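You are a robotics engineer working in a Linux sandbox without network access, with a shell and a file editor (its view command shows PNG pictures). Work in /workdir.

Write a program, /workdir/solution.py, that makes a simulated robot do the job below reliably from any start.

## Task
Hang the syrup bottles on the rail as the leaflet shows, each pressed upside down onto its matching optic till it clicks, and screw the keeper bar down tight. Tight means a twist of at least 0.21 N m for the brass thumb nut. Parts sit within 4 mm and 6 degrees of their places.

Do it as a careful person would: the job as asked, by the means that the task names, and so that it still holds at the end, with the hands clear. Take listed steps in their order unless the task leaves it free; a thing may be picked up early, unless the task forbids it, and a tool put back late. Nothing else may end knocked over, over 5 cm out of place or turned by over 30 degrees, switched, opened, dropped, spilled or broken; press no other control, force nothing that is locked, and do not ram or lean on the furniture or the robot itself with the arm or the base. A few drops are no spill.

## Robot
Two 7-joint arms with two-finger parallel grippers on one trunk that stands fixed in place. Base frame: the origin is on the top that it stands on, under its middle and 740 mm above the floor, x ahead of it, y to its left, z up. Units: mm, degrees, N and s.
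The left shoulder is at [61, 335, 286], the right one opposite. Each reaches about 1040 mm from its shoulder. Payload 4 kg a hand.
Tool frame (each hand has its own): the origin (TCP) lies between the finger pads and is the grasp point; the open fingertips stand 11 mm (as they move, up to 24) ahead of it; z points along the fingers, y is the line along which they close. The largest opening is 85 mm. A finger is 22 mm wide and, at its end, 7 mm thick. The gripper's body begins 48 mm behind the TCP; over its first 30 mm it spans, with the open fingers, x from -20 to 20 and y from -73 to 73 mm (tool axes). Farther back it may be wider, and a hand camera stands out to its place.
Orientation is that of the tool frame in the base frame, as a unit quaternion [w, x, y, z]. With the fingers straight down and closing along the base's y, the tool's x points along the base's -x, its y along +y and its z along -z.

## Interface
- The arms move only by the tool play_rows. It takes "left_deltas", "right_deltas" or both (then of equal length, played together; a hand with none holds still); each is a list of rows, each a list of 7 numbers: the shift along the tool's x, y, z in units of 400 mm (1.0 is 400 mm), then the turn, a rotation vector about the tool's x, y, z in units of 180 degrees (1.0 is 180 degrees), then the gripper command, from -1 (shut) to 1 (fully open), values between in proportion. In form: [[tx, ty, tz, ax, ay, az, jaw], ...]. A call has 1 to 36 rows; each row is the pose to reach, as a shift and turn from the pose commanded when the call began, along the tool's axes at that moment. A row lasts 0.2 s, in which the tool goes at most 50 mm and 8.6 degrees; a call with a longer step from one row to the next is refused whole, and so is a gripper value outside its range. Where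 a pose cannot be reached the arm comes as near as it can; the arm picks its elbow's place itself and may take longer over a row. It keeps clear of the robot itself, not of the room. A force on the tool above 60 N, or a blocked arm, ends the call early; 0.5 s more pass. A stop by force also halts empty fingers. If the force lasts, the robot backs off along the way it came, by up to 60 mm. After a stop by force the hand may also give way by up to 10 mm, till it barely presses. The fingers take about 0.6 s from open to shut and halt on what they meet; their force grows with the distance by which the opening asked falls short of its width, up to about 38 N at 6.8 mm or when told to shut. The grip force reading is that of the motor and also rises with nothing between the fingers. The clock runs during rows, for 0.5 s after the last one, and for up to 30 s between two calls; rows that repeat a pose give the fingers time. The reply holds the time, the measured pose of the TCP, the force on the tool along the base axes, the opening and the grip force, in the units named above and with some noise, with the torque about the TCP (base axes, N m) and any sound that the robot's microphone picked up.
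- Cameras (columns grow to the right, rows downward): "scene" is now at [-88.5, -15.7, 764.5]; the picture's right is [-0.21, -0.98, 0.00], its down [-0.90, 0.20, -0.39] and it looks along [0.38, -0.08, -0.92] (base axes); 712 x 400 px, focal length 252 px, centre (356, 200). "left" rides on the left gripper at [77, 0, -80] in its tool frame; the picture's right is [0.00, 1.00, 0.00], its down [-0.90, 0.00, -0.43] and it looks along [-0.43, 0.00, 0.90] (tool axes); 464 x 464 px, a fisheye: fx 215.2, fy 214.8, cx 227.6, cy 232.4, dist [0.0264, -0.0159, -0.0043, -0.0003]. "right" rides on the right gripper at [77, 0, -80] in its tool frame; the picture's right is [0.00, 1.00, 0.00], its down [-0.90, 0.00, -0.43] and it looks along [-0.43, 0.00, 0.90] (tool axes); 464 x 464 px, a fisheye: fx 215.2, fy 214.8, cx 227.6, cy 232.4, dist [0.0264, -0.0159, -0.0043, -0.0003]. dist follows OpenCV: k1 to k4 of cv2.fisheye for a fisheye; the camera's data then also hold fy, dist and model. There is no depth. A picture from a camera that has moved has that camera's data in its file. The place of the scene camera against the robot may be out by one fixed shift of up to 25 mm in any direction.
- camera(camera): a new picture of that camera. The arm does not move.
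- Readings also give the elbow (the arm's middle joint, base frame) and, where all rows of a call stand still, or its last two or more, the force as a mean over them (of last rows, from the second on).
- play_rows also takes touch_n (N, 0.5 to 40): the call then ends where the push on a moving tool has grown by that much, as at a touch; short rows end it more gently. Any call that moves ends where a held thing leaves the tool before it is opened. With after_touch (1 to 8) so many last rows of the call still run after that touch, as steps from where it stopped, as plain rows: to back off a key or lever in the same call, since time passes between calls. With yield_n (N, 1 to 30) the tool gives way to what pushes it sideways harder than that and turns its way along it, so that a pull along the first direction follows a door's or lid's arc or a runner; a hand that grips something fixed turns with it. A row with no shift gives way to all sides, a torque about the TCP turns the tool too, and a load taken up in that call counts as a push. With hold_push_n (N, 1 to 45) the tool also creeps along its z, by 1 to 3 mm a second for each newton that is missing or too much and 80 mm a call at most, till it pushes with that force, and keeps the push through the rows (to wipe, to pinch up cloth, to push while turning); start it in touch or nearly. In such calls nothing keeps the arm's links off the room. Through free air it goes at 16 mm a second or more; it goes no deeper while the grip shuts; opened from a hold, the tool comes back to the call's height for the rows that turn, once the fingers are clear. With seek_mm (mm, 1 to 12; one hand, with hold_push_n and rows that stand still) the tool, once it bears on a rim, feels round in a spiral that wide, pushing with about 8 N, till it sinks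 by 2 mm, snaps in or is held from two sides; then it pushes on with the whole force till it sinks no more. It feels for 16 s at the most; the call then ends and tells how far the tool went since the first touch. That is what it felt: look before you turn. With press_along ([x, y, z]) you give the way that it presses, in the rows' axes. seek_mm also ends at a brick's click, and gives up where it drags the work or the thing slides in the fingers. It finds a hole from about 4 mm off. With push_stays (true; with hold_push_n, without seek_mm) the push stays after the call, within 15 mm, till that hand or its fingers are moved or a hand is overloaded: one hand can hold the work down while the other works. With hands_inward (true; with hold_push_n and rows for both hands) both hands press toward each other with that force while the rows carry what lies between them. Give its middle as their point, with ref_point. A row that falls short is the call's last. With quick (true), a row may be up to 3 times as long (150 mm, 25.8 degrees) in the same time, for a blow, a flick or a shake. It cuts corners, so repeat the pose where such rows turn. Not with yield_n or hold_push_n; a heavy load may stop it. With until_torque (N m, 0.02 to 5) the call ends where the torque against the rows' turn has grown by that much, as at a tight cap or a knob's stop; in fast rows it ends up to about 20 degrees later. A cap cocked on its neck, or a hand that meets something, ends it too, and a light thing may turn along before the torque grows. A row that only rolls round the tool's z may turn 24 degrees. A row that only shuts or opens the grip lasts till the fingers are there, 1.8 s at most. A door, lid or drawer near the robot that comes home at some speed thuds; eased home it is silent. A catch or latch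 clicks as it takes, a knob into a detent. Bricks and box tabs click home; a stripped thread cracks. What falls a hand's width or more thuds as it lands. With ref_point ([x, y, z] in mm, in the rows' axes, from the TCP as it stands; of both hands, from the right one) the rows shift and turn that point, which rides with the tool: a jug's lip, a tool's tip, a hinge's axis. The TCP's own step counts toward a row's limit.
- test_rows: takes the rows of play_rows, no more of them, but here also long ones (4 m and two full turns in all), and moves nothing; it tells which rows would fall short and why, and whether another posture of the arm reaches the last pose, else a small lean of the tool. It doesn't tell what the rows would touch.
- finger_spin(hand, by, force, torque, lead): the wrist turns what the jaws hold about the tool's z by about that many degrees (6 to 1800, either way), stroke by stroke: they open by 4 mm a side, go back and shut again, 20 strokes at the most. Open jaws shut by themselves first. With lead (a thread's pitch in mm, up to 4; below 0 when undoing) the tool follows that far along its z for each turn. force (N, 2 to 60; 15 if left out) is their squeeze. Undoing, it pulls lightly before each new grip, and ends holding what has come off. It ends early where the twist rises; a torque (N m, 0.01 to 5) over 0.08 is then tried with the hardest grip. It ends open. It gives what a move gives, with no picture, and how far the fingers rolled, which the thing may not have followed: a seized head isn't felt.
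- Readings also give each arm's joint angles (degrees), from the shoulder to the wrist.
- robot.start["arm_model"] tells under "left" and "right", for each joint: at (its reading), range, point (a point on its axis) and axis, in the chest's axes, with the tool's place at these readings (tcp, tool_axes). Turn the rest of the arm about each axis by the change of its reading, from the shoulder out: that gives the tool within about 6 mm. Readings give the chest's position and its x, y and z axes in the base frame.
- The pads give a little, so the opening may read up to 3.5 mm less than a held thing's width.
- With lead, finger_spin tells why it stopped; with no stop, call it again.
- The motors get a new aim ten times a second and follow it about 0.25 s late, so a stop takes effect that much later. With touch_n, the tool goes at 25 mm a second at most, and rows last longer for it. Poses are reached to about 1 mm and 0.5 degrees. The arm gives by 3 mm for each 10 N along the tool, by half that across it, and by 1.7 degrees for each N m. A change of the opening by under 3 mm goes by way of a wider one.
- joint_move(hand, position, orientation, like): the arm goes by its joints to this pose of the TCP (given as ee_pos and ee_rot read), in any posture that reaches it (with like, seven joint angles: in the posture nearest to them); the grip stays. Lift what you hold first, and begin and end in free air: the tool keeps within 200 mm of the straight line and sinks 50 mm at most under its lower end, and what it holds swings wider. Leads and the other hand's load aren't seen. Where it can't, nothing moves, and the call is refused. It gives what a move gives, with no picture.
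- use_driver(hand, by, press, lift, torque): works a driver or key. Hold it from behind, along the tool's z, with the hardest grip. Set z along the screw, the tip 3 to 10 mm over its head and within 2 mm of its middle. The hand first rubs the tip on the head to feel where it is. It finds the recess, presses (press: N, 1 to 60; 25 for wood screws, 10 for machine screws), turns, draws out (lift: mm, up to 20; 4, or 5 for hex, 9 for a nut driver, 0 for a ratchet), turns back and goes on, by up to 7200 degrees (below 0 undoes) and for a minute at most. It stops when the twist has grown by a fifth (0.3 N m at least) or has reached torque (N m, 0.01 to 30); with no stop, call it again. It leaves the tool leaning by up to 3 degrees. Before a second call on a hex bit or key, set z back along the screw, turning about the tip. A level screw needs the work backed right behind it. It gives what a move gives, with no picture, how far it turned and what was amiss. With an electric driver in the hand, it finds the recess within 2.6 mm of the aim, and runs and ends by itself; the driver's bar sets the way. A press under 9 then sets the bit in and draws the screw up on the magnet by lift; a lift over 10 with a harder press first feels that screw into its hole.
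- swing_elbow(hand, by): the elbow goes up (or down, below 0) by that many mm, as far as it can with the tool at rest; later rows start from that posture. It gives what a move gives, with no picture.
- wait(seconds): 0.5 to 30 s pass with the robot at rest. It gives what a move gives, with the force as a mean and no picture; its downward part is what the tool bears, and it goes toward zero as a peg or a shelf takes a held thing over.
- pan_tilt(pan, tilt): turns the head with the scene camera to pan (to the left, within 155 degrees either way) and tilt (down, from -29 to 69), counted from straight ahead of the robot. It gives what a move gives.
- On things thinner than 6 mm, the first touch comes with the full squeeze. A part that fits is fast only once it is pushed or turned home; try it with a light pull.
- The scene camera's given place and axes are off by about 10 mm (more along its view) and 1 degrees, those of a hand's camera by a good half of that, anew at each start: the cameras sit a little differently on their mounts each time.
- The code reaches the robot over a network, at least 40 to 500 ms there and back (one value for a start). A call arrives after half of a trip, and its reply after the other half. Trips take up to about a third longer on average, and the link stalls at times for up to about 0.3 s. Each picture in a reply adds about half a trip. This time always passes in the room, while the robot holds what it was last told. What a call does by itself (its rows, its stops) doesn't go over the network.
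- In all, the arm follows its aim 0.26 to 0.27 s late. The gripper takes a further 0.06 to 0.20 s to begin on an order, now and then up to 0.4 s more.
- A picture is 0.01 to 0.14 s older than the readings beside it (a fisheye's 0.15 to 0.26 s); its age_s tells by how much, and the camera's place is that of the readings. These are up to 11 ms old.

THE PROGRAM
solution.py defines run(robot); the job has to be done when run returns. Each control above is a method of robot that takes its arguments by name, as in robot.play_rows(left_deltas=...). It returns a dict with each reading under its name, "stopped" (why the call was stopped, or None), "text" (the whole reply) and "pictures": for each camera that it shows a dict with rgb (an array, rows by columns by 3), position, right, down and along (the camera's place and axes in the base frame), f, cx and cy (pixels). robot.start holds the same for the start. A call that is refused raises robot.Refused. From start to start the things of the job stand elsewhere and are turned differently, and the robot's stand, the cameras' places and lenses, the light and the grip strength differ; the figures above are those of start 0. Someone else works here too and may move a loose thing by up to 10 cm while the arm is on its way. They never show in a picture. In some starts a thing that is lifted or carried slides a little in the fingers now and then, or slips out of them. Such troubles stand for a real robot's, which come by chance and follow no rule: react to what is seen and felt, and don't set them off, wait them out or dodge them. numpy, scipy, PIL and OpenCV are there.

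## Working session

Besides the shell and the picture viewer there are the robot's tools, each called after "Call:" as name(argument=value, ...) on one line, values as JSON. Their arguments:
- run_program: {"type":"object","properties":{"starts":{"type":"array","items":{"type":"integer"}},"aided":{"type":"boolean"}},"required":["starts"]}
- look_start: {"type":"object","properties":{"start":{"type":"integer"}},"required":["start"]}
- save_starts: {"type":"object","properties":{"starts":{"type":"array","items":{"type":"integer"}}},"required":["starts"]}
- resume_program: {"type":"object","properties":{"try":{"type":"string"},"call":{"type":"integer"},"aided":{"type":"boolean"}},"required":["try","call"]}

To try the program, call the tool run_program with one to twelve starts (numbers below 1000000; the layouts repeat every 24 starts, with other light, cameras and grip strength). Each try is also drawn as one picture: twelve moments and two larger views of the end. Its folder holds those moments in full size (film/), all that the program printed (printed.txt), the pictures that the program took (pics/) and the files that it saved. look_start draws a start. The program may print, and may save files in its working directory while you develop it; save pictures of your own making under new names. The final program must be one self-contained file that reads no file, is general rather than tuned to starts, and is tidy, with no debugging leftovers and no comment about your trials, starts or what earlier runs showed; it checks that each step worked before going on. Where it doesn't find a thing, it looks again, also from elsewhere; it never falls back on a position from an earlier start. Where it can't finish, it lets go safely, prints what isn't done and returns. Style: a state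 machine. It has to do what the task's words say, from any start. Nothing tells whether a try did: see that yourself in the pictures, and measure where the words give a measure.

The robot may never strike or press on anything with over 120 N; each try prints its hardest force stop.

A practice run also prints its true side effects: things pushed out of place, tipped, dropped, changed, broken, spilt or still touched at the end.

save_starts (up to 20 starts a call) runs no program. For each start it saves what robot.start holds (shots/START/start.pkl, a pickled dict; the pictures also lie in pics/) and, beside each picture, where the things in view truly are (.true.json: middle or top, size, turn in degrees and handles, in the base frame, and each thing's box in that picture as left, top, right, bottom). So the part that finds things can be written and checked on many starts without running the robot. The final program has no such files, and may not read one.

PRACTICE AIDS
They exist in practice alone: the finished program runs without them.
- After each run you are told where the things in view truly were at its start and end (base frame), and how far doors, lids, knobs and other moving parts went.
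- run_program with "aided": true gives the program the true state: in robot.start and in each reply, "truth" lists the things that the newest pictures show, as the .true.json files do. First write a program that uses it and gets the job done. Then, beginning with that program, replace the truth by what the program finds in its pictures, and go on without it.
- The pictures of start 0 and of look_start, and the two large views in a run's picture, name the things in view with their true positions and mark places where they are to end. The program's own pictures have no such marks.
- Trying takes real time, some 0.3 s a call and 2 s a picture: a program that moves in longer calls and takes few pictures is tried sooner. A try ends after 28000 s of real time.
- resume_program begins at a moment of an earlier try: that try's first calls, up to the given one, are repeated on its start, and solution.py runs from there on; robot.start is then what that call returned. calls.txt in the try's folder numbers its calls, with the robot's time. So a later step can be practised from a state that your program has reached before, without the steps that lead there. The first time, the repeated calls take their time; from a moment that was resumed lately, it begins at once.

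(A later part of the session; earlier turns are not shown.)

```bash
cd /workdir; cat src/i_find.py
```

```text
SURE, LIKELY, PRESENT, FAINT = 0.6, 0.53, 0.45, 0.33
BY_MERIT = operator.itemgetter(1)
CELL = 4.0
GROUND = np.stack(np.meshgrid(np.arange(-200, 600, CELL), np.arange(-900, 600, CELL), [0.0], indexing="ij"), -1)[:, :, 0]


def rough_calibration(view):
    """Learn a camera's place from the finger pads in its picture, and the table's hue in it."""
    edges = pads(view.hand)
    at, _ = search(edges, [view], [], [np.eye(4)], lattice((16, 2), (16, 2), (24, 2.5)), blur=2.0)
    at, _ = search(edges, [view], [], [at], lattice((3, 0.75), (3, 0.75), (4.5, 1.5)))
    view.camera.mount = pose(-at[:3, 3] @ MOUNT[:3, :3])
    fit({edges: [0.01] * 6}, [view], [], cameras=[view.camera])
    points = view.tool[:3, 3] * [0, 1, 0] + 280 * EX + lattice((100, 10), (200, 10))
    red, blue = view.hues
    view.camera.table_hue = float(np.median(sample(blue - red, view.project(points[view.in_sight(points, [view.screen])]))))


def chart(views, tone, z, known=(), floor=0.0):
    """How far the views agree that each place of the ground grid has this tone at this height, but for known things."""
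    points = (GROUND + z * EZ).reshape(-1, 3)
    total, weight = np.zeros(len(points)), np.full(len(points), 0.05)
    for view in views:
        pixels = view.project(points)
        w = np.minimum(view.scale(points), 0.6) * sample(view.clear(known, floor), pixels)
        total, weight = total + w * view.tone(tone, pixels), weight + w
    return np.float32(total / weight).reshape(GROUND.shape[:2])


def spread(image, x, y=None):
    return cv2.GaussianBlur(image, (0, 0), (y or x) / CELL, sigmaY=x / CELL)


def peaks(image, count, apart):
    top = (image == ndimage.maximum_filter(image, int(2 * apart / CELL) + 1)) & (image > 0.1 * image.max())
    return GROUND[top][np.argsort(-image[top])[:count]]


def best_of(thing, views, others, trials, freedom=ON_TABLE, blur=1.5):
    """Search each trial (seeds, moves), fit the most promising ones, and return the best thing with its merit."""
    found = sorted((search(thing, views, others, *trial, blur) for trial in trials), key=BY_MERIT, reverse=True)
    best = (None, -1.0)
    for at, rough in found[:3]:
        if rough > found[0][1] - 0.05:
            candidate = thing.moved(at)
            candidate.views = list(views)
            fit({candidate: freedom}, views, others)
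            best = max(best, (candidate, merit(candidate, views, others)), key=BY_MERIT)
    return best


def find_stand(views, others):
    """The stand, by its three labels in a row."""
    labels = [spread(chart(views, colour, PLATE_TOP), 9, 14) for colour in COLOURS]
    cells = int(PITCH / CELL)
    rows = np.max([np.roll(a, cells, 1) * b * np.roll(c, -cells, 1) for a, b, c in itertools.permutations(labels)], axis=0)
    trials = [([upright(*label, yaw) @ upright(-47, 0) for yaw in range(-10, 11, 2)], lattice((9, 3), (15, 3)))
              for label in peaks(rows, 2, 60)]
    return best_of(Thing("stand", SHAPES["stand"], np.eye(4)), views, others, trials, blur=2.0)


def read_labels(stand, views):
    """Where each colour belongs along the rail."""
    def strength(colour, y):
        points = apply(stand.at, (47, y, PLATE_TOP) + lattice((6, 2), (28, 2)))
        return sum(view.tone(colour, view.project(points)) @ view.in_sight(points, [view.screen], stand) for view in views)

    strengths = {(colour, y): strength(colour, y) for colour in COLOURS for y in (-PITCH, 0, PITCH)}
    return dict(max((list(zip(COLOURS, ys)) for ys in itertools.permutations((-PITCH, 0, PITCH))),
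                    key=lambda order: sum(strengths[place] for place in order)))


def find_leaflet(views, others):
    """The leaflet's board, by the red and the green bottle in its view from above."""
    red, green = (spread(chart(views, colour, 36), 16) for colour in ("red", "green"))
    pairs = np.roll(red, 11, 1) * np.roll(green, -11, 1) * (clearance(others, GROUND + 30 * EZ) > 30)
    lean = pose((17, -101, 6.8), turn(EY, -30))
    trials = [([upright(*panel, yaw) @ lean for yaw in range(-24, 41, 4)], lattice((24, 6), (24, 6)))
              for panel in peaks(pairs ** 0.25, 5, 50)]
    return best_of(Thing("leaflet", SHAPES["leaflet"], np.eye(4)), views, others, trials, blur=2.0)


def clearance(things, points):
    flat = points.reshape(-1, 3)
    return np.min([t.shape.distance(apply(inverse(t.at), flat)) for t in things], axis=0).reshape(points.shape[:-1])


def load_gaps(part, poses, things):
    """How far each of the balls that hold a part keeps from these things, with the part at these poses."""
    balls = LOAD_BALLS[part.kind]
    return clearance(things, apply(poses, balls[:, :3])) - balls[:, 3]


def inset(stand, points):
    """How far points lie inside the edges of the table on which the stand is."""
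    x, y, _ = np.moveaxis(apply(inverse(stand.at), points), -1, 0)
    return np.min([x - TABLE_BACK, TABLE_FRONT - x, TABLE_SIDE - np.abs(y)], axis=0)


def floor_at(points, others):
    """The height of what lies under points: the table, or the stand's plate."""
    x, y, _ = np.moveaxis(apply(inverse(next(t for t in others if t.kind == "stand").at), points), -1, 0)
    return PLATE_TOP * ((np.abs(x) < PLATE_X) & (np.abs(y) < PLATE_Y))


def plausible(guess, others):
    """A guess at a loose part as it is, or without merit if it would stick in another thing."""
    part = guess[0]
    return guess if (load_gaps(part, part.at, others) > -0.7 * LOAD_BALLS[part.kind][:, 3]).all() else (None, 0.0)


def sightings(image, radius, z, others, count):
    """The places of a chart at which a spot of this radius shows, and where other things leave room at this height."""
    image = spread(image, 0.6 * radius) - spread(image, 1.8 * radius)
    lit = image > 0
    image[lit] *= clearance(others, GROUND[lit] + z * EZ) > 9
    return peaks(image, count, max(12, 1.5 * radius))


# For each kind: the tone that gives it away, that tone's height and radius, and the step in which its turn is tried.
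STANDING_SIGNS = {"bottle": ("own", 100, 20, 360), "optic": ("own", 77, 19, 20), "bracket": ("grey", 38, 16, 15),
                  "sleeve": ("bore", 45, 5, 360), "nut": ("bore", 18, 5, 360)}
# The same for a fallen part, and the heights along its own axis at which that tone gathers.
FALLEN_SIGNS = {"bottle": ("own", 30, 22, (12, 55, 98)), "optic": ("own", 26, 19, (42, 70)),
                "bracket": ("grey", 30, 16, (21,)), "sleeve": ("grey", 18, 11, (22,)), "nut": ("yellow", 18, 13, (10,))}


def find_standing(part, views, others, allowed):
    """A part that stands on the table, anywhere on the allowed cells of the ground grid."""
    tone, z, radius, step = STANDING_SIGNS[part.kind]
    image, best = chart(views, part.tone(tone), z) * allowed, (None, 0.0)
    for place in sightings(image, radius, z * (tone != "bore"), others, 8 if tone == "bore" else 4):
        near = nearest_views(place + z * EZ, views, others)
        turns = [upright(*place, yaw) for yaw in range(0, 360, 3 * step)]
        at, _ = search(part, near, others, turns, lattice((15, 3), (15, 3)), 2.0)
        turns = [at @ upright(0, 0, 0, yaw) for yaw in range(0, 360, step)]
        guess = best_of(part, near, others, [(turns, lattice((4, 2), (4, 2)))])
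        best = max(best, plausible(guess, others), key=BY_MERIT)
        if best[1] > SURE:
            break
    return best


def lay(part, views, others, place, heights, reach):
    """The best of all ways in which a part can lie near a place, with one of these heights of its axis over it."""
    place, trials = np.r_[place[:2], floor_at(place, others)], []
    for lie, height in itertools.product([np.eye(4), *LIES[part.kind]], heights):
        marked = shifted(lie, -apply(lie, height * EZ) * [1, 1, 0])
        seeds = [upright(*place, yaw) @ marked for yaw in range(0, 360, 15)]
        at, _ = search(part, views[:2], others, seeds, lattice((reach, 3), (reach, 3)), 2.0)
        trials.append((swung(part.moved(at), steps(8, 4)), lattice((3, 1.5), (3, 1.5))))
    best = best_of(part, views, others, trials, FALLEN)
    leaning = best_of(part, views, others, [([best[0].at], STILL)], LEANING) if len(views) > 1 else best
    return plausible(leaning if leaning[1] > best[1] + 0.04 else best, others)


def which_way_up(bracket, views, others):
    """A bracket is nearly a cube: of its poses with the same outline, the one that best accounts for slot and seams."""
    def evidence(guess):
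        seams = Thing("seams", SHAPES["seams"], guess.at)
        return explained(guess, views, others) + 1.5 * explained(seams, views, others, stretch(guess.at[:3, 2], 2, 0.4))

    floor = upright(*bracket.middle[:2], bracket.shape.lowest(bracket.at))
    seeds = [floor @ bracket.shape.resting(r) for r in bracket.at[:3, :3] @ Rotation.create_group("O").as_matrix()]
    return max((best_of(bracket, views, others, [([seed], lattice((2, 1), (2, 1)))], FALLEN)[0] for seed in seeds),
               key=evidence)


def find_fallen(part, views, others, allowed):
    """A part that lies anyhow on the table or on the stand's plate: where it was last, or where its tone shows."""
    tone, z, radius, heights = FALLEN_SIGNS[part.kind]
    charts = [chart(views, part.tone(tone), z, others, 0 if tone == "grey" else PLATE_TOP + 0.9)]
    if tone == "grey":
        charts.append(chart(views, "busy", z, others, PLATE_TOP + 0.9) * (floor_at(GROUND, others) > 0))
    if part.at is not None and part.shape.lowest(part.at) < 30:
        charts.insert(0, np.float32(norm((GROUND - part.middle)[..., :2]) < CELL))
    best = (None, 0.0)
    for place in np.vstack([sightings(image * allowed, radius, z, others, 3) for image in charts]):
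        near = nearest_views(place + z * EZ, views, others, 3)
        best = max(best, lay(part, near, others, place, heights, 12), key=BY_MERIT)
        if best[1] > SURE:
            break
    return best


def swung(part, yaws):
    """A part's poses when it is turned about the upright through its middle."""
    return [part.pivot @ upright(0, 0, 0, yaw) @ inverse(part.pivot) @ part.at for yaw in yaws]


def find_on_seat(part, views, others, seat_pose):
    """A part that has dropped onto its seat, or part of the way."""
    near = nearest_views(apply(seat_pose, part.shape.middle), views, others, 3)
    half = OVERLAP[part.kind] / 2
    return best_of(part, near, others, [([shifted(seat_pose, half * EZ)], stretch(EZ, half, half / 12))], IN_PLACE)


def find_on_rail(part, views, others, seat_pose):
    """A part that has been pushed along the rail."""
    near = nearest_views(apply(seat_pose, part.shape.middle), views, others, 3)
    rail = upright(*seat_pose[:2, 3], RAIL_TOP, yaw_of(seat_pose))
    moves = lattice((0, 1), (50, 2), (5, 2.5)) @ rail[:3, :3].T
    trials = [([rail @ pose(5 * EZ, turn(EX, tilt)) @ inverse(rail) @ seat_pose], moves) for tilt in steps(16, 8)]
    return best_of(part, near, others, trials, ALONG_RAIL)


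# How the hues of a bottle's glass differ from those of its label.
TINTS = {"green": (-0.23, -0.25), "yellow": (0.14, -0.55), "red": (0.42, -0.03)}


def turn_to_label(bottle, views, others):
    """The bottle's pose, turned about its axis so that its label lies as seen, and how clearly that shows."""
    angles, heights, tint = np.arange(0, 360, 2), np.arange(30, 73, 6), np.array(TINTS[bottle.colour])
    normals = turn(EZ, angles) @ EX
    points = apply(bottle.at, (24.4 * normals[:, None] + heights[:, None] * EZ).reshape(-1, 3))
    outward = np.repeat(normals @ bottle.at[:3, :3].T, len(heights), 0)
    evidence = np.zeros(len(angles))
    for view in views:
        toward = unit(view.eye[:3, 3] - points)
        facing = np.sum(toward * outward, 1)
        weight = ramp(facing / norm(np.cross(toward, bottle.at[:3, 2])), 0.3, 0.7) * facing * view.scale(points) ** 2
        weight *= view.in_sight(points, view.blockers(bottle, others))
        paper = view.camera.table_hue * np.array([-0.45, 0.5]) - [0.02, 0]
        depth = (sample(np.dstack(view.hues), view.project(points)) - paper) @ tint / (tint @ tint)
        evidence += (weight * np.clip(1 - 2.2 * depth, -1, 1)).reshape(len(angles), -1).mean(1)
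    fits = (np.abs(wrap(angles[:, None] - angles)) <= LABEL_ARC) @ evidence
    best = angles[fits.argmax()]
    return bottle.at @ upright(0, 0, 0, best), fits.max() - fits[np.abs(wrap(angles - best)) >= 10].max()


def lay_bar(bar, views, others, level, moves):
    """The bar near a level pose: flat on its rest or on the table, tipped off its rest, or else lying anyhow."""
    lies = [level @ pose(z * EZ, turn(EY, roll)) @ pose(-bar.shape.middle)
            for z, roll in ((16, 0), (4, 0), (11.5, 32), (11.5, -32))]
    best = max((best_of(bar, views, others, [([lie], moves)], BAR_ON_TABLE) for lie in lies), key=BY_MERIT)
    anyhow = best_of(bar, views, others, [([best[0].at], STILL)], BAR_ANYHOW)
    return anyhow if anyhow[1] > best[1] + 0.04 else best


def find_bar(bar, views, others, allowed):
    """The bar, by its long patch of blue."""
    blobs, count = ndimage.label((chart(views, "blue", 16) * allowed) > 0.3)
    if not count:
        return None, 0.0
    points = GROUND[blobs == np.bincount(blobs.ravel())[1:].argmax() + 1]
    along = np.linalg.svd(points - points.mean(0), full_matrices=False)[2][0]
    reach = points @ along
    middle = points.mean(0) + along * ((reach.max() + reach.min()) / 2 - reach.mean())
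    level = upright(*middle[:2], 0, wrap(np.degrees(np.arctan2(along[1], along[0])) - 90, 180))
    return lay_bar(bar, nearest_views(middle, views, others, 6), others, level, lattice((6, 2), (12, 3)))


def squared(part):
    """A part's pose without the slight lean that a fit leaves, if it stands or lies flat."""
    if part.kind == "bar":
        return part.at if is_tipped(part) else levelled(part)
    return upright(*part.at[:2, 3], 0, yaw_of(part.at)) if part.at[2, 2] > 0.997 and abs(part.at[2, 3]) < 3 else part.at


def find(part, views, others, allowed, anyhow=False, seats=()):
    """The best guess at a part, with its merit: standing on the table, or else lying anyhow or on one of these seats."""
    finders = [find_bar] if part.kind == "bar" else [find_standing] + [find_fallen] * anyhow
    found, merit_found = max((finder(part, views, others, allowed) for finder in finders), key=BY_MERIT)
    if anyhow and part.kind == "bracket" and merit_found > PRESENT:
        found = which_way_up(found, found.views, others)
    guesses = [(found, merit_found)] + [find_on_seat(part, views, others, seat_pose) for seat_pose in seats]
    if part.kind in ON_RAIL[:2] and max(guesses, key=BY_MERIT)[1] < SURE:
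        guesses += [find_on_rail(part, views, others, seat_pose) for seat_pose in seats]
    found, merit_found = max(guesses, key=BY_MERIT)
    if found:
        found.at = squared(found)
    if found and part.kind == "bottle":
        found.at, _ = turn_to_label(found, views, others)
    return found, merit_found


def find_rest(bar, views, others):
    """The bar's rest, near the bar."""
    rest = Thing("rest", SHAPES["rest"], np.eye(4))
    near = nearest_views(bar.middle, views, others)
    trials = [([upright(*bar.middle[:2]) @ upright(x, 0)], lattice((3, 3), (120, 4))) for x in steps(72, 9)]
    return best_of(rest, near, others, trials)


def calibrate(views, things, others):
    """Fit both cameras' mounts together with the finger pads and these things on the table."""
    cameras = list({view.camera: None for view in views})
    free = {thing: ON_TABLE for thing in things} | {pads(camera.hand): AT_HAND for camera in cameras}
    fit(free, views, others, (4, 4, 3, 3, 2, 2, 1.5, 1.5), cameras)


def follow_part(part, view, others):
    """A loose part near its last pose, from a close picture together with the earlier ones that still hold."""
    standing, angular = part.at[2, 2] > 0.9999 and abs(part.at[2, 3]) < 0.5, part.kind in ("bracket", "optic")
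    freedom, moves = ON_TABLE if standing else FALLEN, lattice((6, 1.5), (6, 1.5))
    seeds = swung(part, (0, -5, 5) if angular or not standing else (0,))
    if part.kind == "bottle" and part.at[2, 2] ** 2 > 0.5:
        freedom, seeds = (*freedom[:5], 0.02), seeds[:1]
    if part.kind == "bar":
        found, merit_found = lay_bar(part, [view], others, shifted(part.pivot, -part.middle * EZ), moves)
    else:
        trials = [(seeds, moves)] + [([part.at], STILL)] * is_fallen(part)
        found, merit_found = max((best_of(part, [view], others, [trial], freedom) for trial in trials),
                                 key=lambda guess: explained(guess[0], [view], others))
    if part.views and norm(found.middle - part.middle) < 6 and part.kind != "bar":
        found.at, found.views = between(part.at, found.at, 0.5), [*part.views[:3], view]
        fit({found: freedom}, found.views, others)
    if is_fallen(part) and part.kind == "bracket":
        found = which_way_up(found, found.views, others)
        merit_found = max(merit_found, merit(found, [view], others))
    elif is_fallen(part) or part.kind == "nut":
        views = [view, *part.views[:2]]
        other, merit_other = lay(part, views, others, found.middle, part.shape.middle[2:], 6)
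        if merit_other > merit(found, views, others) + 0.05:
            found, merit_found = other, merit(other, [view], others)
    found.at = squared(found)
    return found, merit_found


def follow_held(part, view, others):
    """A part in the fingers: where it was, unless the picture clearly shows that it has slid or swung."""
    across, upward = np.cross(EY, part.middle - MOUNT[:3, 3]), view.tool[2, :3] * [1, 0, 1]
    swings = [pose(rotation=turn(EY, angle)) @ part.at for angle in steps(12, 4)]
    options = []
    for seeds, moves, freedom, doubt in (([part.at], STILL, IN_FINGERS, 0),
                                         ([part.at], stretch(across, 3, 0.75), IN_FINGERS, 0.04),
                                         ([part.at], stretch(upward, 18, 0.75), IN_FINGERS, 0.06),
                                         (swings, lattice((12, 1), (0, 1), (12, 1)), SLID, 0.14)):
        found, merit_found = best_of(part, [view], others, [(seeds, moves)], freedom)
        options.append((found, merit_found - doubt))
    return max(options, key=BY_MERIT)


def find_held(part, view, others, gape):
    """A part that may have slid and swung far in the fingers, but still lies between the pads."""
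    pad = (0, gape / 2, fingertip(gape) - 19) + lattice((11, 5.5), (0, 1), (18, 6))
    along = part.at[:3, 1 if part.kind == "bar" else 2]
    seeds = [pose(rotation=turn(EY, angle)) @ shifted(part.at, slide * [1, 0, 1])
             for angle in steps(90, 10) for slide in stretch(along, min(1.3 * part.shape.radius, 105), 15)]
    trials = [([seed], lattice((10, 2), (0, 1), (10, 2))) for seed in seeds
              if abs(part.shape.distance(apply(inverse(seed), pad)).min()) < 3.5]
    return best_of(part, [view], others, trials, SLID) if trials else (part, 0.0)


def seated_merit(part, view, others):
    """How well a picture bears out that a part sits in its place."""
    return best_of(part, [view], others, [([part.at], lattice((3, 1.5), (3, 1.5)))], IN_PLACE)[1]
```

```bash
cd /workdir; cat src/h_fit.py; cat dev/b13.py; cat dev/b10.py; cat dev/ld.py dev/p4.py
```

```text
STILL = np.zeros((1, 3))
# How far a pose may be off, along and about the axes of the thing's pivot.
ON_TABLE = (10, 10, 0.05, 0.02, 0.02, 10)
FALLEN = (10, 10, 1, 1.5, 1.5, 10)
LEANING = (10, 10, 4, 15, 15, 10)
BAR_ON_TABLE = (5, 5, 0.5, 0.3, 2, 3)
BAR_ANYHOW = (5, 5, 3, 2, 8, 3)
IN_PLACE = (2, 2, 0.7, 0.3, 0.3, 0.5)
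ALONG_RAIL = (1, 10, 3, 8, 1, 1)
IN_FINGERS = (0.4, 0.02, 0.4, 0.01, 0.3, 0.01)
SLID = (1.5, 0.02, 1.5, 0.01, 1.5, 0.01)
AT_HAND = (0.15, 0.15, 0.15, 0.05, 0.05, 0.05)
CAMERA_FREEDOM = (5, 5, 8, 0.7, 0.7, 0.7, 0.5, 0.5, 0.3)
AS_SEEN = (0.4, 0.4, 0.4, 0.01, 0.3, 0.01)


def lattice(*spans):
    """Shifts on a grid; each span is (half width, step)."""
    axes = [np.arange(-int(half / step), int(half / step) + 1) * step for half, step in spans]
    return np.stack(np.meshgrid(*axes, *[[0.0]] * (3 - len(spans))), -1).reshape(-1, 3)


def stretch(way, half, step):
    """Shifts along one line."""
    return lattice((half, step))[:, :1] * unit(way)


def without(things, *left_out):
    return [thing for thing in things if all(thing is not other for other in left_out)]


def search(thing, views, others, seeds, moves, blur=1.2):
    """The best pose among the seeds and their moves, and how well the views bear it out, from 0 to 1."""
    slack = norm(moves).max() + max(norm(apply(seed, thing.shape.middle) - apply(seeds[0], thing.shape.middle)) for seed in seeds)
    blockers = [view.blockers(thing.moved(seeds[0]), without(others, thing), slack) for view in views]
    merits = []
    for seed in seeds:
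        sums, counts = map(sum, zip(*[view.support(thing.moved(seed), near, moves, blur) for view, near in zip(views, blockers)]))
        edges, patches = sums / (counts + [[4], [1]])
        merits.append(0.6 * edges + 0.4 * patches if thing.shape.patches else edges)
    i, j = np.unravel_index(np.argmax(merits), (len(seeds), len(moves)))
    return shifted(seeds[i], moves[j]), float(merits[i][j])


def merit(thing, views, others):
    return search(thing, views, others, [thing.at], STILL, 0.7)[1]


def explained(thing, views, others, moves=STILL):
    """How much of the pictures' edges a thing accounts for, less the edges that it claims in vain."""
    supports = [view.support(thing, view.blockers(thing, others), moves, 0.7) for view in views]
    return sum((sums[0] - 0.35 * counts[0]).max() for sums, counts in supports)


def sharpness(point, view, others):
    """The pixels to the millimetre with which a view shows this point, less for what hides it."""
    points = point + lattice((12, 12), (12, 12))
    blockers = view.blockers(Thing("point", SHAPES["nut"], pose(point)), others)
    return (view.in_sight(points, blockers).mean() + 0.01) * view.scale(point)


def nearest_views(point, views, others, count=4):
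    """The views that show this point best."""
    return sorted(views, key=lambda view: -sharpness(point, view, others))[:count]


def edge_terms(view, thing, others, reach):
    """Edge misses in pixels, their weights, and how a twist of the thing or a change of the camera changes them."""
    points, pixels, normals = view.edges(thing, view.blockers(thing, others))
    if not len(points):
        return np.zeros(0), np.zeros(0), np.zeros((0, 6)), np.zeros((0, 9))
    miss, weight = view.match(pixels, normals, reach)
    p = apply(inverse(view.eye), points)
    slope = np.column_stack([np.sum((view.lens(p + 0.01 * e) - pixels) * normals, 1) / 0.01 for e in np.eye(3)])
    pivot, in_base = view.tool if thing.hand else thing.pivot, slope @ view.eye[:3, :3].T
    own = in_base @ pivot[:3, :3]
    return (miss, weight / (1 + (miss / (0.25 * reach)) ** 2),
            np.hstack([own, np.radians(np.cross(apply(inverse(pivot), points), own))]),
            -np.hstack([slope, np.radians(np.cross(p, slope)), in_base * (not thing.hand)]))


def fit(free, views, others, reaches=(3, 3, 2, 2, 1.5, 1.5), cameras=()):
    """Draw the things onto the pictures' edges, each within its freedom, and correct the named cameras with them."""
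    things, split = list(free), 6 * len(free)
    spread = np.concatenate([*free.values(), *[CAMERA_FREEDOM] * len(cameras)])
    gone = np.concatenate([np.zeros(split), *[np.r_[untwist(camera.mount), camera.offset] for camera in cameras]])
    for reach in reaches:
        h, g = np.diag(spread ** -2.0), -gone / spread ** 2
        for (i, thing), view in itertools.product(enumerate(things), views):
            if thing.hand in (None, view.hand):
                miss, weight, by_thing, by_camera = edge_terms(view, thing, [*without(others, *things), *things], reach)
                j = np.hstack([np.kron(np.arange(len(things)) == i, by_thing),
                               *[by_camera * (camera is view.camera) for camera in cameras]])
                h, g = h + j.T @ (j * weight[:, None]), g + j.T @ (weight * miss)
        change = np.linalg.solve(h, g)
        gone += change
        for thing, step in zip(things, change[:split].reshape(-1, 6)):
            thing.at = thing.pivot @ twist(step) @ inverse(thing.pivot) @ thing.at
        for camera, step in zip(cameras, change[split:].reshape(-1, 9)):
            camera.mount, camera.offset = camera.mount @ twist(step[:6]), camera.offset + step[6:]
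from dev.b2 import *
def parts(b,views,others):
    s,c=map(sum,zip(*[v.support(b,v.blockers(b,others),STILL,.7) for v in views])); return (s/(c+[[4],[1]]))[:,0].round(2),c[:,0].round()
TRUE=[3,3,3,3,2,3,3,3,0,1,1,3,2,3,3,3]
D=pickle.load(open('dev/scenes/b2.pkl','rb'))
print('true',[parts(Thing('bracket',S,R[k][0]),nearest_views(R[k][0][:3,3]+20*EZ,views,others,3),others)[0].tolist() for (run,g,views,others,t),(_,_,R),k in zip(groups(),D,TRUE)])
ims=[]
for run,ns,at in [('029_start5',(571,579,583),(138.9,-328)),('029_start5',(583,589,595),(143,-257)),('029_start5',(602,605,609),(139,-145.6)),('029_start5',(613,618),(218,-365)),('028_start5',(336,345,354),(140.4,-339)),('028_start5',(72,76,84),(180,-342)),('028_start5',(72,76),(146.6,-83.4)),('028_start5',(321,326,331),(138,-203))]:
    L=[load(run,n) for n in ns]; views=[l[0] for l in L]; O=L[-1][1]
    f,m=lay(Thing('bracket',S,np.eye(4)),views,O,np.r_[at,0.],(21,),6)
    if f is None: print(run,at,None); continue
    print(run,at,round(m,2),*parts(f,views,O)); v=nearest_views(f.middle+20*EZ,views,O,1)[0]; ims+=pair(v,[f],crop(v,f,45),2,.7)
V.save('v/a.png',V.grid(ims,8))
from dev.b2 import *
TRUE=[3,3,3,3,2,3,3,3,0,1,1,3,2,3,3,3]
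D=pickle.load(open('dev/scenes/b2.pkl','rb'))
for (run,g,views,others,t),(_,_,R),k in zip(groups(),D,TRUE):
    true=R[k][0]; Sc=Scene(); Sc.set_stand(others[4],{'green':88.,'yellow':0.,'red':-88.}); Sc.fixtures+=[x for x in others if x.kind=='leaflet']
    t0=time.time(); b=Thing('bracket',S,upright(t['centre'][0]+8,t['centre'][1]-5))
    n=len(views)-1 if len(views)>2 else 2
    f,m=find(b,views[:n],others,Sc.free_ground,True); e=untwist(inverse(true)@f.at); t1=time.time()
    f2,m2=follow_part(f,views[-1],others); e2=untwist(inverse(true)@f2.at)
    print(run,g,'find %.2f err %.1f mm %.0f deg (%.1fs) | follow %.2f err %.1f mm %.0f deg (%.1fs)'%(m,norm(e[:3]),norm(e[3:]),t1-t0,m2,norm(e2[:3]),norm(e2[3:]),time.time()-t1))
from dev.dv import *
import re,os
def pics(run):
    P=sorted(glob.glob(f'runs/{run}/pics/*t.png'),key=lambda p:int(os.path.basename(p).split('_')[0])); P=[p for p in P if not os.path.basename(p).startswith('000')]
    N=sorted(int(re.findall(r'pic_(\d+)',f)[0]) for f in glob.glob(f'runs/{run}/pic_*.pkl'))
    return dict(zip(N[::-1],P[::-1])) if int(run[:3])<21 else dict(zip(N,P[len(P)-len(N):] if len(P)>len(N)+1 else P))
def load(run,n):
    d=pickle.load(open(f'runs/{run}/pic_{n}.pkl','rb')); c=Camera(d['hand']); c.mount,c.table_hue=d['mount'],d['hue']; c.offset=d.get('offset',np.zeros(3))
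    v=View(V.load(pics(run)[n]),c,gripper(d['hand'],d['gape']))
    T=[Thing(k,SHAPES[k],at,col,h) for k,at,col,h in d['things']]
    return v,robot_body()+T,(T[d['part']] if d['part'] is not None else None),d
def crop(v,t,w=70,h=None):
    c=v.project(apply(v.place_of(t),t.shape.middle)).astype(int); h=h or w
    x,y=np.clip(c[0]-w,0,464-2*w),np.clip(c[1]-h,0,464-2*h); return (x,y,x+2*w,y+2*h)
def pair(v,T,cr,s=3,gam=.55):
    return [draw(v,[],s,cr,gam,False),draw(v,T,s,cr,gam)]
def load2(run,n):
    v,T,p,d=load(run,n); f=f'dev/scenes/cal_{run}.pkl'
    if os.path.exists(f):
        C,sa=pickle.load(open(f,'rb')); v.camera.mount=C[v.hand][0]
    return v,T,p,d
def truth_of(p,d,v):
    m=apply(v.place_of(p),p.shape.middle); T=[t for t in d['truth'] or [] if p.kind in t['name']]
    return min(T,key=lambda t:norm(np.array(t['centre'])-m)) if T else None
from dev.ld import *
import sys
def state(run,n):
    d=pickle.load(open(f'runs/{run}/state_{n}.pkl','rb')); S=Scene()
    T=[Thing(k,SHAPES[k],at,c) for k,at,c in d['things']]
    S.set_stand(T[0],{'green':88.0,'yellow':0.0,'red':-88.0})
    S.fixtures+=[t for t in T if t.kind in('leaflet','rest')]; S.parts=[t for t in T if t.kind not in('stand','leaflet','rest')]
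    keys={(k,y):i for k,y,_,i in d['slots']}; S.slots=[s for s in S.slots if (s.kind,s.y) in keys]
    for s in S.slots: s.part=None if keys[s.kind,s.y] is None else S.parts[keys[s.kind,s.y]]
    st=pickle.load(open(f'shots/{int(run.split("start")[1])%24}/start.pkl','rb'))
    return S,Planner(S,{h:Arm(h,st) for h in HANDS})
if __name__=='__main__':
    S,P=state('022_start13',495)
    for t in S.things[4:]: print(t,t.middle.round(),end='; ')
    p=[p for p in S.loose if p.kind=='bottle'][0]; print()
    for g in [righting(p)[0],*moving(p)]:
        print(g.width,len(g.grips),{h:(m>NO_WAY).sum() for (h,_),m in P.rate(p,[g]).items()}, 'hand gaps',P.space('left',g.opening,p).hand_gap(p.at@g.grips).max())
    print(P.spots(p,p.middle))
    print({k[0]:m.max() for k,m in P.places(S.next_slots[0],p).items()})
```

```bash
cd /workdir; cat src/c_view.py; cat dev/hooks.py
```

```text
MOUNT = pose((77.0, 0.0, -80.0), np.array([[0, -0.9024, -0.4308], [1, 0, 0], [0, -0.4308, 0.9024]]))
UNMOUNT = inverse(MOUNT)
COLOURS = ("green", "yellow", "red")


class Thing:
    """A shape at a pose (in the base frame, or in that of the hand that holds it), with views that show it there.

    A held part whose pose is in doubt may hang anyhow within slack mm of the TCP.
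    """

    def __init__(self, kind, shape, at, colour=None, hand=None):
        self.kind, self.shape, self.at, self.colour, self.hand = kind, shape, at, colour, hand
        self.views, self.slack = [], 0.0

    def __str__(self):
        return f"{self.colour} {self.kind}" if self.colour else self.kind

    def tone(self, name):
        return self.colour if name == "own" else name

    def moved(self, at):
        return Thing(self.kind, self.shape, at, self.colour, self.hand)

    @property
    def middle(self):
        return apply(self.at, self.shape.middle)

    @property
    def pivot(self):
        """The frame in which its pose is corrected."""
        return np.eye(4) if self.hand else upright(*self.middle, yaw_of(self.at))


class Camera:
    """What is learnt of a hand's camera: how it sits off its mount, how its arm's readings are off, the table's hue."""

    def __init__(self, hand):
        self.hand, self.mount, self.offset, self.table_hue = hand, np.eye(4), np.zeros(3), -0.28


def sample(image, pixels, how=cv2.INTER_LINEAR):
    flat = np.asarray(pixels, np.float32).reshape(-1, 2)
    rows = np.zeros((len(flat) // 1024 + 1, 1024, 2), np.float32)
    rows.reshape(-1, 2)[:len(flat)] = flat
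    out = cv2.remap(image, rows, None, how)
    return out.reshape(-1, *image.shape[2:])[:len(flat)].reshape(*pixels.shape[:-1], *image.shape[2:])


def ramp(value, zero, one):
    return np.clip((value - zero) / (one - zero), 0, 1)


class View:
    """One picture of a hand's camera."""

    def __init__(self, picture, camera, screen):
        self.camera, self.hand, self.screen = camera, camera.hand, screen
        axes = np.column_stack([picture[k] for k in ("right", "down", "along")])
        self.given = pose(picture["position"], Rotation.from_matrix(axes).as_matrix())
        self.focal = np.array([picture["f"], picture["fy"]], float)
        self.centre = np.array([picture["cx"], picture["cy"]], float)
        self.dist = np.array(picture["dist"], float)
        self.rgb = np.array(picture["rgb"], np.uint8)

    @property
    def eye(self):
        return shifted(self.given @ self.camera.mount, self.camera.offset)

    @property
    def tool(self):
        return shifted(self.given @ UNMOUNT, self.camera.offset)

    def lens(self, p):
        r = np.hypot(p[..., 0], p[..., 1]) + 1e-9
        t = np.minimum(np.arctan2(r, p[..., 2]), 1.4)
        s, k = t * t, self.dist
        bent = t * (1 + s * (k[0] + s * (k[1] + s * (k[2] + s * k[3]))))
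        return self.centre + self.focal * p[..., :2] * (bent / r)[..., None]

    def project(self, points):
        return self.lens(apply(inverse(self.eye), points))

    def scale(self, point):
        """Pixels to the millimetre at this point."""
        return self.focal[0] / norm(point - self.eye[:3, 3])

    def inside(self, pixels, border=8):
        size = np.array(self.rgb.shape[1::-1])
        return (norm(pixels - self.centre) < 240 - border) & ((pixels > border) & (pixels < size - border)).all(-1)

    def place_of(self, thing):
        return self.tool @ thing.at if thing.hand else thing.at

    def blockers(self, thing, others, slack=5.0):
        """The things that may stand between the camera and this thing, were it to move by slack."""
        if thing.kind == "pads":
            return []
        things = [thing] + [t for t in [*others, self.screen] if t is not thing and t.hand in (None, self.hand)]
        toward = np.array([apply(self.place_of(t), t.shape.middle) for t in things]) - self.eye[:3, 3]
        radii, depth = np.array([t.shape.radius + slack * (t is thing) for t in things]), norm(toward)
        cones = np.where(depth > radii, np.degrees(np.arcsin(np.minimum(radii / depth, 1))), 180)
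        near = (depth - radii < depth[0] + radii[0]) & (angle_between(toward, toward[0]) < cones + cones[0])
        return [t for t, close in zip(things[1:], near[1:]) if close]

    def in_sight(self, points, blockers, own=None):
        """Which of these points (base frame) the picture shows."""
        eye, seen = self.eye[:3, 3], self.inside(self.project(points))
        for thing in [own] * (own is not None) + blockers:
            if seen.any():
                back = inverse(self.place_of(thing))
                seen[seen] = ~thing.shape.hides(apply(back, points[seen]), apply(back, eye), -0.3 if thing is own else 0.8)
        return seen

    def clear(self, things, floor):
        """One at the pixels that show the plane at this height, zero at the rim and where it is hidden."""
        size, eye = self.rgb.shape[1::-1], self.eye
        offset = (np.stack(np.meshgrid(*[np.arange(2, n, 4) for n in size]), -1) - self.centre) / self.focal
        rays = np.dstack([unit(offset) * np.sin(norm(offset))[..., None], np.cos(norm(offset))]) @ eye[:3, :3].T
        ground = eye[:3, 3] + rays * (eye[2, 3] - floor) / np.maximum(-rays[..., 2:], 0.1)
        seen = self.in_sight(ground.reshape(-1, 3), [self.screen, *things]).reshape(rays.shape[:2])
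        return cv2.resize(cv2.erode(np.float32(seen), None), size)

    def edges(self, thing, blockers, most=400):
        """The thing's edge points in sight (base frame), their pixels and the edges' normals there."""
        at = self.place_of(thing)
        points, tangents = thing.shape.edges(apply(inverse(at), self.eye[:3, 3]))
        every = len(points) // (2 * most) + 1
        points, tangents = apply(at, points[::every]), tangents[::every] @ at[:3, :3].T
        pixels = self.project(points)
        step = self.project(points + 0.2 * tangents) - pixels
        seen = self.in_sight(points, blockers, thing) & (norm(step) > 0.05 * self.scale(points))
        return points[seen], pixels[seen], unit(step[seen][:, ::-1] * [1, -1])

    @functools.lru_cache(maxsize=18)
    def gradients(self, blur):
        """The colours' slopes along the picture's columns and rows, in 64ths."""
        rgb = np.float32(self.rgb)
        soft = cv2.GaussianBlur(128 * (rgb / 128) ** 1.5 / 1.5, (0, 0), blur)
        level = (cv2.GaussianBlur(rgb.mean(2), (0, 0), 6)[..., None] + 10) / 128
        return [np.int16(np.clip(2 * cv2.Scharr(soft, -1, *d) / level, -3e4, 3e4)) for d in ((1, 0), (0, 1))]

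    def slopes(self, pixels, normals, blur=0.7):
        """How fast the colour changes across and along edges with these normals at these pixels."""
        gx, gy = (sample(g, pixels, cv2.INTER_CUBIC if blur < 1 else cv2.INTER_LINEAR) for g in self.gradients(blur))
        nx, ny = np.float32(normals[..., :1] / 64), np.float32(normals[..., 1:] / 64)
        return norm(gx * nx + gy * ny), norm(gy * nx - gx * ny)

    def match(self, pixels, normals, reach):
        """For each edge point, the distance along its normal to the picture's edge, and a weight."""
        steps = np.arange(-reach - 1, reach + 1.01, 0.5)
        at = pixels[:, None] + steps[:, None] * normals[:, None]
        along = normals[:, None, ::-1] * [1, -1]
        c = sum(self.slopes(at + s * along, normals[:, None])[0] for s in (-0.8, 0.8)) / 2
        mid = c[:, 1:-1]
        peak = (mid >= c[:, :-2]) & (mid > c[:, 2:])
        merit = peak * mid / (mid + 8) * np.exp(-0.5 * (steps[1:-1] / (0.7 * reach)) ** 2)
        i, k = np.arange(len(c)), merit.argmax(1) + 1
        low, top, high = c[i, k - 1], c[i, k], c[i, k + 1]
        offset = steps[k] + 0.25 * (low - high) / np.minimum(low - 2 * top + high, -1e-6)
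        weight = (merit.max(1) > 0) * np.clip((top - 1.5) / 6, 0, 1)
        return np.where(weight > 0, offset, 0), weight

    @property
    def hues(self):
        """The logarithms of red and of blue over green."""
        red, green, blue = cv2.GaussianBlur(np.float32(self.rgb) + 8, (0, 0), 0.7).transpose(2, 0, 1)
        return np.log(red / green), np.log(blue / green)

    def tones(self):
        """For each named tone, how far each pixel has it, from 0 to 255."""
        (r, b), grey = self.hues, self.rgb.mean(2, dtype=np.float32)
        level = cv2.GaussianBlur(grey + 4, (0, 0), 0.6)
        light = level / (np.float32(cv2.medianBlur(np.uint8(grey), 61)) + 4)
        tones = {"green": ramp(r, -0.06, -0.25) * ramp(b, 0.02, -0.1),
                 "yellow": ramp(b, -0.33, -0.55) * ramp(r, -0.2, -0.05) * ramp(r, 0.6, 0.45),
                 "red": ramp(r, 0.25, 0.45) * ramp(b / np.maximum(r, 0.1), -0.9, -0.5),
                 "blue": ramp(b, 0.08, 0.2) * ramp(r, -0.15, -0.35),
                 "dark": ramp(light, 0.8, 0.55)}
        tones["vivid"] = np.max([tones[colour] for colour in COLOURS], axis=0)
        tones["plain"] = 1 - np.maximum(tones["vivid"], tones["blue"])
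        tones["grey"] = tones["plain"] * ramp(b - r - self.camera.table_hue, 0.05, 0.15)
        tones["white"] = np.maximum(tones["grey"] * ramp(light, 0.9, 1.08), tones["plain"] * ramp(light, 1.02, 1.1))
        tones["dull"] = 1 - tones["white"]
        tones["steel"] = np.maximum(tones["white"], tones["grey"] * ramp(light, 0.6, 0.8))
        tones["brass"] = np.maximum(tones["yellow"], ramp(light, 1.0, 1.08))
        slope = np.hypot(*[norm(np.float32(g)) for g in self.gradients(0.7)]) / 64
        tones["busy"] = cv2.erode(tones["plain"], None, iterations=2) * ramp(slope, 1.5, 5)
        shiny = np.float32(np.maximum(tones["steel"], tones["brass"]))
        rings = [cv2.circle(np.zeros((2 * n + 1,) * 2, np.uint8), (n, n), n, 1) for n in (3, 4, 5, 7, 9, 12, 16)]
        tones["bore"] = np.max([ramp(level / cv2.erode(level, ring), 0.95, 0.8)
                                * ramp(cv2.filter2D(shiny, -1, ring / ring.sum()), 0.2, 0.6) for ring in rings], axis=0)
        return {name: np.uint8(255 * tone) for name, tone in tones.items()}

    def tone(self, name, pixels):
        return sample(self.tones[name], pixels) / 255

    def support(self, thing, blockers, moves, blur):
        """Evidence for the thing after each move: sums and counts, of its edges and of its patches."""
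        at = self.place_of(thing)
        moves = (moves @ self.tool[:3, :3].T if thing.hand else moves)[:, None]
        weight = min(self.scale(apply(at, thing.shape.middle)), 1.0) ** 2
        sums, counts = np.zeros((2, len(moves))), np.zeros((2, 1))
        points, _, normals = self.edges(thing, blockers, most=400 if len(moves) == 1 else 120)
        across, along = self.slopes(self.project(points + moves), normals, blur)
        edge = np.maximum(across - along, 0)
        sums[0], counts[0] = (edge / (edge + 4 / blur)).sum(1), max(len(points), 60 * bool(thing.hand))
        if len(thing.shape.patches):
            points, tones = apply(at, thing.shape.patches), np.array(thing.shape.tones)
            seen = self.in_sight(points, blockers, thing)
            for tone in set(tones[seen]):
                pixels = self.project(points[seen & (tones == tone)] + moves)
                sums[1] += self.tone(thing.tone(tone), pixels).sum(1)
            counts[1] = seen.sum()
        return weight * sums, weight * counts

# ---- development hooks
import sys as _sys, time as _time, pickle as _pickle
np.set_printoptions(suppress=True, precision=1, linewidth=200)
_LOG = open('log.txt', 'w')
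def _log(*a): print(*a, file=_LOG, flush=True)
def _near(T, p):
    j = _JOB[0]
    kind = j.missing[0].kind if j.missing and j.scene.stand else j.leg.part.kind if j.leg else '?'
    T = [t for t in T or [] if kind in t['name']]
    return sorted(T, key=lambda t: norm(np.array(t['centre']) - p))[:1]
_call = Rig.call
def _logged(self, control, **k):
    self.n = getattr(self, 'n', 0) + 1
    try: r = _call(self, control, **k)
    except Refusal as e:
        self.n -= 1; _log('   refused', control, e, np.array(k.get('like', [])), 'from', np.array(self.now[k.get('hand', 'left') + '_joint angles'])); raise
    opts = {a: b for a, b in k.items() if a in ('touch_n', 'hold_push_n', 'seek_mm', 'by', 'torque', 'until_torque')}
    h = k.get('hand') or k.get('camera') or ('left' if 'left_deltas' in k else 'right')
    extra = [l for l in r['text'].split('\n') if not l.startswith(('left_', 'right_', 'time', 'chest', 'head', 'truth', 'picture', 'stopped', 'left joints', 'right joints')) and l.strip()]
    if control == 'camera': self.truth = r.get('truth'); _log(f'   #{self.n} pic {h}', *[(t['centre'], t['yaw'], t.get('tilt', 0), t['foot_top_z']) for t in _near(self.truth, self.now[h + '_ee_pos'])])
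    elif control == 'finger_spin': _log(f'   #{self.n} spin', k['by'], np.array(r[h + '_ee_pos']), 'w', r[h + '_gripper_width'], r[h + '_finger_force'], {a: b for a, b in r.items() if not a.startswith(('left_', 'right_', 'text', 'truth', 'pictures', 'chest', 'head'))})
    elif opts or r['stopped'] or any('sound' in l or 'heard' in l for l in extra):
        _log(f'   #{self.n} {control} {opts} pos', np.array(r[h + '_ee_pos']), 'F', np.array(r[h + '_ft_force']), 'w', r[h + '_gripper_width'], '|', str(r['stopped']).replace('the force on the tool changed by as much as was asked; the commanded pose now lies on the row\'s line, as far along as the tool got', 'TOUCH'), '|', ' / '.join(extra)[:900])
    return r
Rig.call = _logged
def _state(name):
    f = getattr(Job, name)
    def g(self):
        _JOB[0] = self
        _log(f'{name} #{getattr(self.rig, "n", 0)} t={self.rig.now["time"]:.0f} cpu={_time.process_time():.0f} wall={_time.strftime("%M:%S")}', *([self.leg.part, self.leg.hand, self.leg.slot, 'z', (self.leg.goal @ self.leg.grip)[:3, 2] * 10] if name == 'approach' else []))
        if name == 'choose':
            S = self.scene
            _pickle.dump(dict(things=[(t.kind, t.at, t.colour) for t in S.things[4:]], slots=[(s.kind, s.y, s.colour, S.parts.index(s.part) if s.part else None) for s in S.slots],
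                 cams={n: (h.camera.mount, h.camera.table_hue, h.camera.offset) for n, h in self.rig.hands.items()}, labelled=[S.parts.index(p) for p in self.labelled if p in S.parts]), open(f'state_{getattr(self.rig, "n", 0)}.pkl', 'wb'))
            if STOP and S.next_slots and S.next_slots[0].kind == STOP: return None
        try: return f(self)
        except (Setback, GiveUp): raise
        except Exception:
            import traceback; _log('PRINT TRACEBACK', traceback.format_exc()); raise
    setattr(Job, name, g)
_JOB = [None]
for _n in [n for n, v in vars(Job).items() if n in 'survey search choose read_label approach reach level grasp carry set_down align insert press screw back_out release settle inspect finish recover retry'.split()]: _state(_n)
_pic = Hand.picture
def _picture(self):
    v = _pic(self); j = _JOB[0]
    _pickle.dump(dict(things=[(t.kind, t.at, t.colour, t.hand) for t in j.scene.things[4:]], mount=self.camera.mount, offset=self.camera.offset, hue=self.camera.table_hue, gape=self.gape, hand=self.name,
                      part=j.scene.things[4:].index(j.leg.part) if j.leg and j.leg.part in j.scene.things else None, truth=self.rig.truth), open(f'pic_{self.rig.n}.pkl', 'wb'))
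    return v
Hand.picture = _picture
def _wrap(name):
    f = globals()[name]
    def g(part, *a, **k):
        r = f(part, *a, **k)
        if r[0] is not None and name.startswith('follow'): _log(f'   {name} {part} {r[1]:.2f} change', untwist(inverse(part.pivot) @ r[0].at @ inverse(part.at) @ part.pivot))
        else: _log(f'   {name} {part} {r[1]:.2f}', r[0].middle if r[0] else None, *(['z', r[0].at[:3, 2] * 10] if r[0] else []))
        return r
    globals()[name] = g
for _n in ('follow_part', 'follow_held', 'find', 'find_held'): _wrap(_n)
_sight = Job.sight
def _sight2(self):
    r = _sight(self)
    _log('   sight: move', r[:3, 3] - self.hand.tool[:3, 3], 'seat off', (r @ self.leg.part.at - self.leg.goal)[:3, 3], 'in hand', untwist(self.leg.part.at @ self.leg.grip), 'home', r[:3, 3] - self.hand.bias)
    return r
Job.sight = _sight2
_sm = seated_merit
def seated_merit(*a):
    r = _sm(*a); _log(f'   seated {r:.2f}'); return r
_ttl = turn_to_label
def turn_to_label(*a):
    r = _ttl(*a); _log(f'   label {a[0]} {yaw_of(r[0]) - 90:.1f} {r[1]:.2f}'); return r
_press = Hand.press
def _press2(self, *a, **k):
    r = _press(self, *a, **k); j = _JOB[0]
    _log('   proud %.1f' % j.proud(), 'off', (self.tool - j.home)[:2, 3], 'tool', untwist(inverse(j.home) @ self.tool)[:3]); return r
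Hand.press = _press2
_print = print
def print(*a, **k):
    _print(*a, **k)
    if 'file' not in k: _log('PRINT', *a)
STOP = None
def resume(path, n0):
    def run(robot):
        d = _pickle.loads(path); job = Job(robot); S = job.scene
        T = [Thing(k, SHAPES[k], at, c) for k, at, c in d['things']]
        S.set_stand(T[0], {'green': 88.0, 'yellow': 0.0, 'red': -88.0})
        S.fixtures += [t for t in T if t.kind in ('leaflet', 'rest')]; S.parts = [t for t in T if t.kind not in ('stand', 'leaflet', 'rest')]
        for s, (_, _, _, i) in zip(S.slots, d['slots']): s.part = None if i is None else S.parts[i]
        for n, (m, hue, *off) in d['cams'].items():
            h = job.rig.hands[n]; h.camera.mount, h.camera.table_hue = m, hue; h.camera.offset = off[0] if off else np.zeros(3); h.opening = min(85.0, round(h.width))
        job.labelled = [S.parts[i] for i in d['labelled']]; job.missing = []; job.pilot.unseen = []
        job.rig.n = n0; job.survey = job.choose; job.run()
    return run
_home_in = Hand.home_in
def _home_in2(self, goal, *a):
    n = self.rig.n; r = _home_in(self, goal, *a); _log('   home_in', r, self.rig.n - n, (self.tool - goal)[:3, 3], untwist(inverse(goal) @ self.tool)[3:]); return r
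Hand.home_in = _home_in2
ONLY = None
_set_stand = Scene.set_stand
def _set_stand2(self, stand, order):
    _set_stand(self, stand, order); self.order = order
    if ONLY: self.slots = [s for s in self.slots if s.kind in ONLY]
Scene.set_stand = _set_stand2
DROPS = []
_travel = Pilot.travel
def _travel2(self, hand, postures):
    j = _JOB[0]
    if hand.loaded and j.leg and j.leg.slot and j.leg.part.kind in DROPS:
        path = self.space(hand).route(hand.joints, postures[0], self.rng)
        if path:
            DROPS.remove(j.leg.part.kind)
            share = np.random.default_rng(int(j.rig.now['time'] * 10)).uniform(0.05, 0.95) * (len(path) - 1); i = int(share)
            for w in path[1:i + 1] + [path[i] + (path[i + 1] - path[i]) * (share - i)]: hand.swing(w)
            _log('   TEST DROP at', apply(hand.tool, j.leg.part.middle))
            hand.open_to(hand.width + 12); hand.open_to(0)
            raise Setback('test drop')
    return _travel(self, hand, postures)
Pilot.travel = _travel2
CONFIG = []
_init = Job.__init__
def _init2(self, robot):
    p = np.r_[robot.start['left_ee_pos'], robot.start['right_ee_pos']]
    for q, c in CONFIG:
        if norm(p - q) < 3: globals().update(c); _log('config', c)
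    _init(self, robot)
Job.__init__ = _init2
SHIFT = None
_seat = Scene.seat
def _seat2(self, slot, hung=False):
    r = _seat(self, slot, hung)
    return shifted(r, SHIFT[1]) if SHIFT and slot.y == SHIFT[0] and slot.kind in ON_RAIL else r
Scene.seat = _seat2
_choose = Job.choose
def _choose2(self):
    global SHIFT
    if SHIFT and any(s.part and (s.kind, s.y) == (SHIFT[2], SHIFT[0]) for s in self.scene.slots):
        SHIFT = None; _log('   TEST SHIFT')
        for s in self.scene.slots:
            if s.part: s.part.at = self.scene.seat(s, True)
        self.doubted = self.scene.topmost; self.views = []
        return self.search
    return _choose(self)
Job.choose = _choose2
_wrap('find_on_rail')
```

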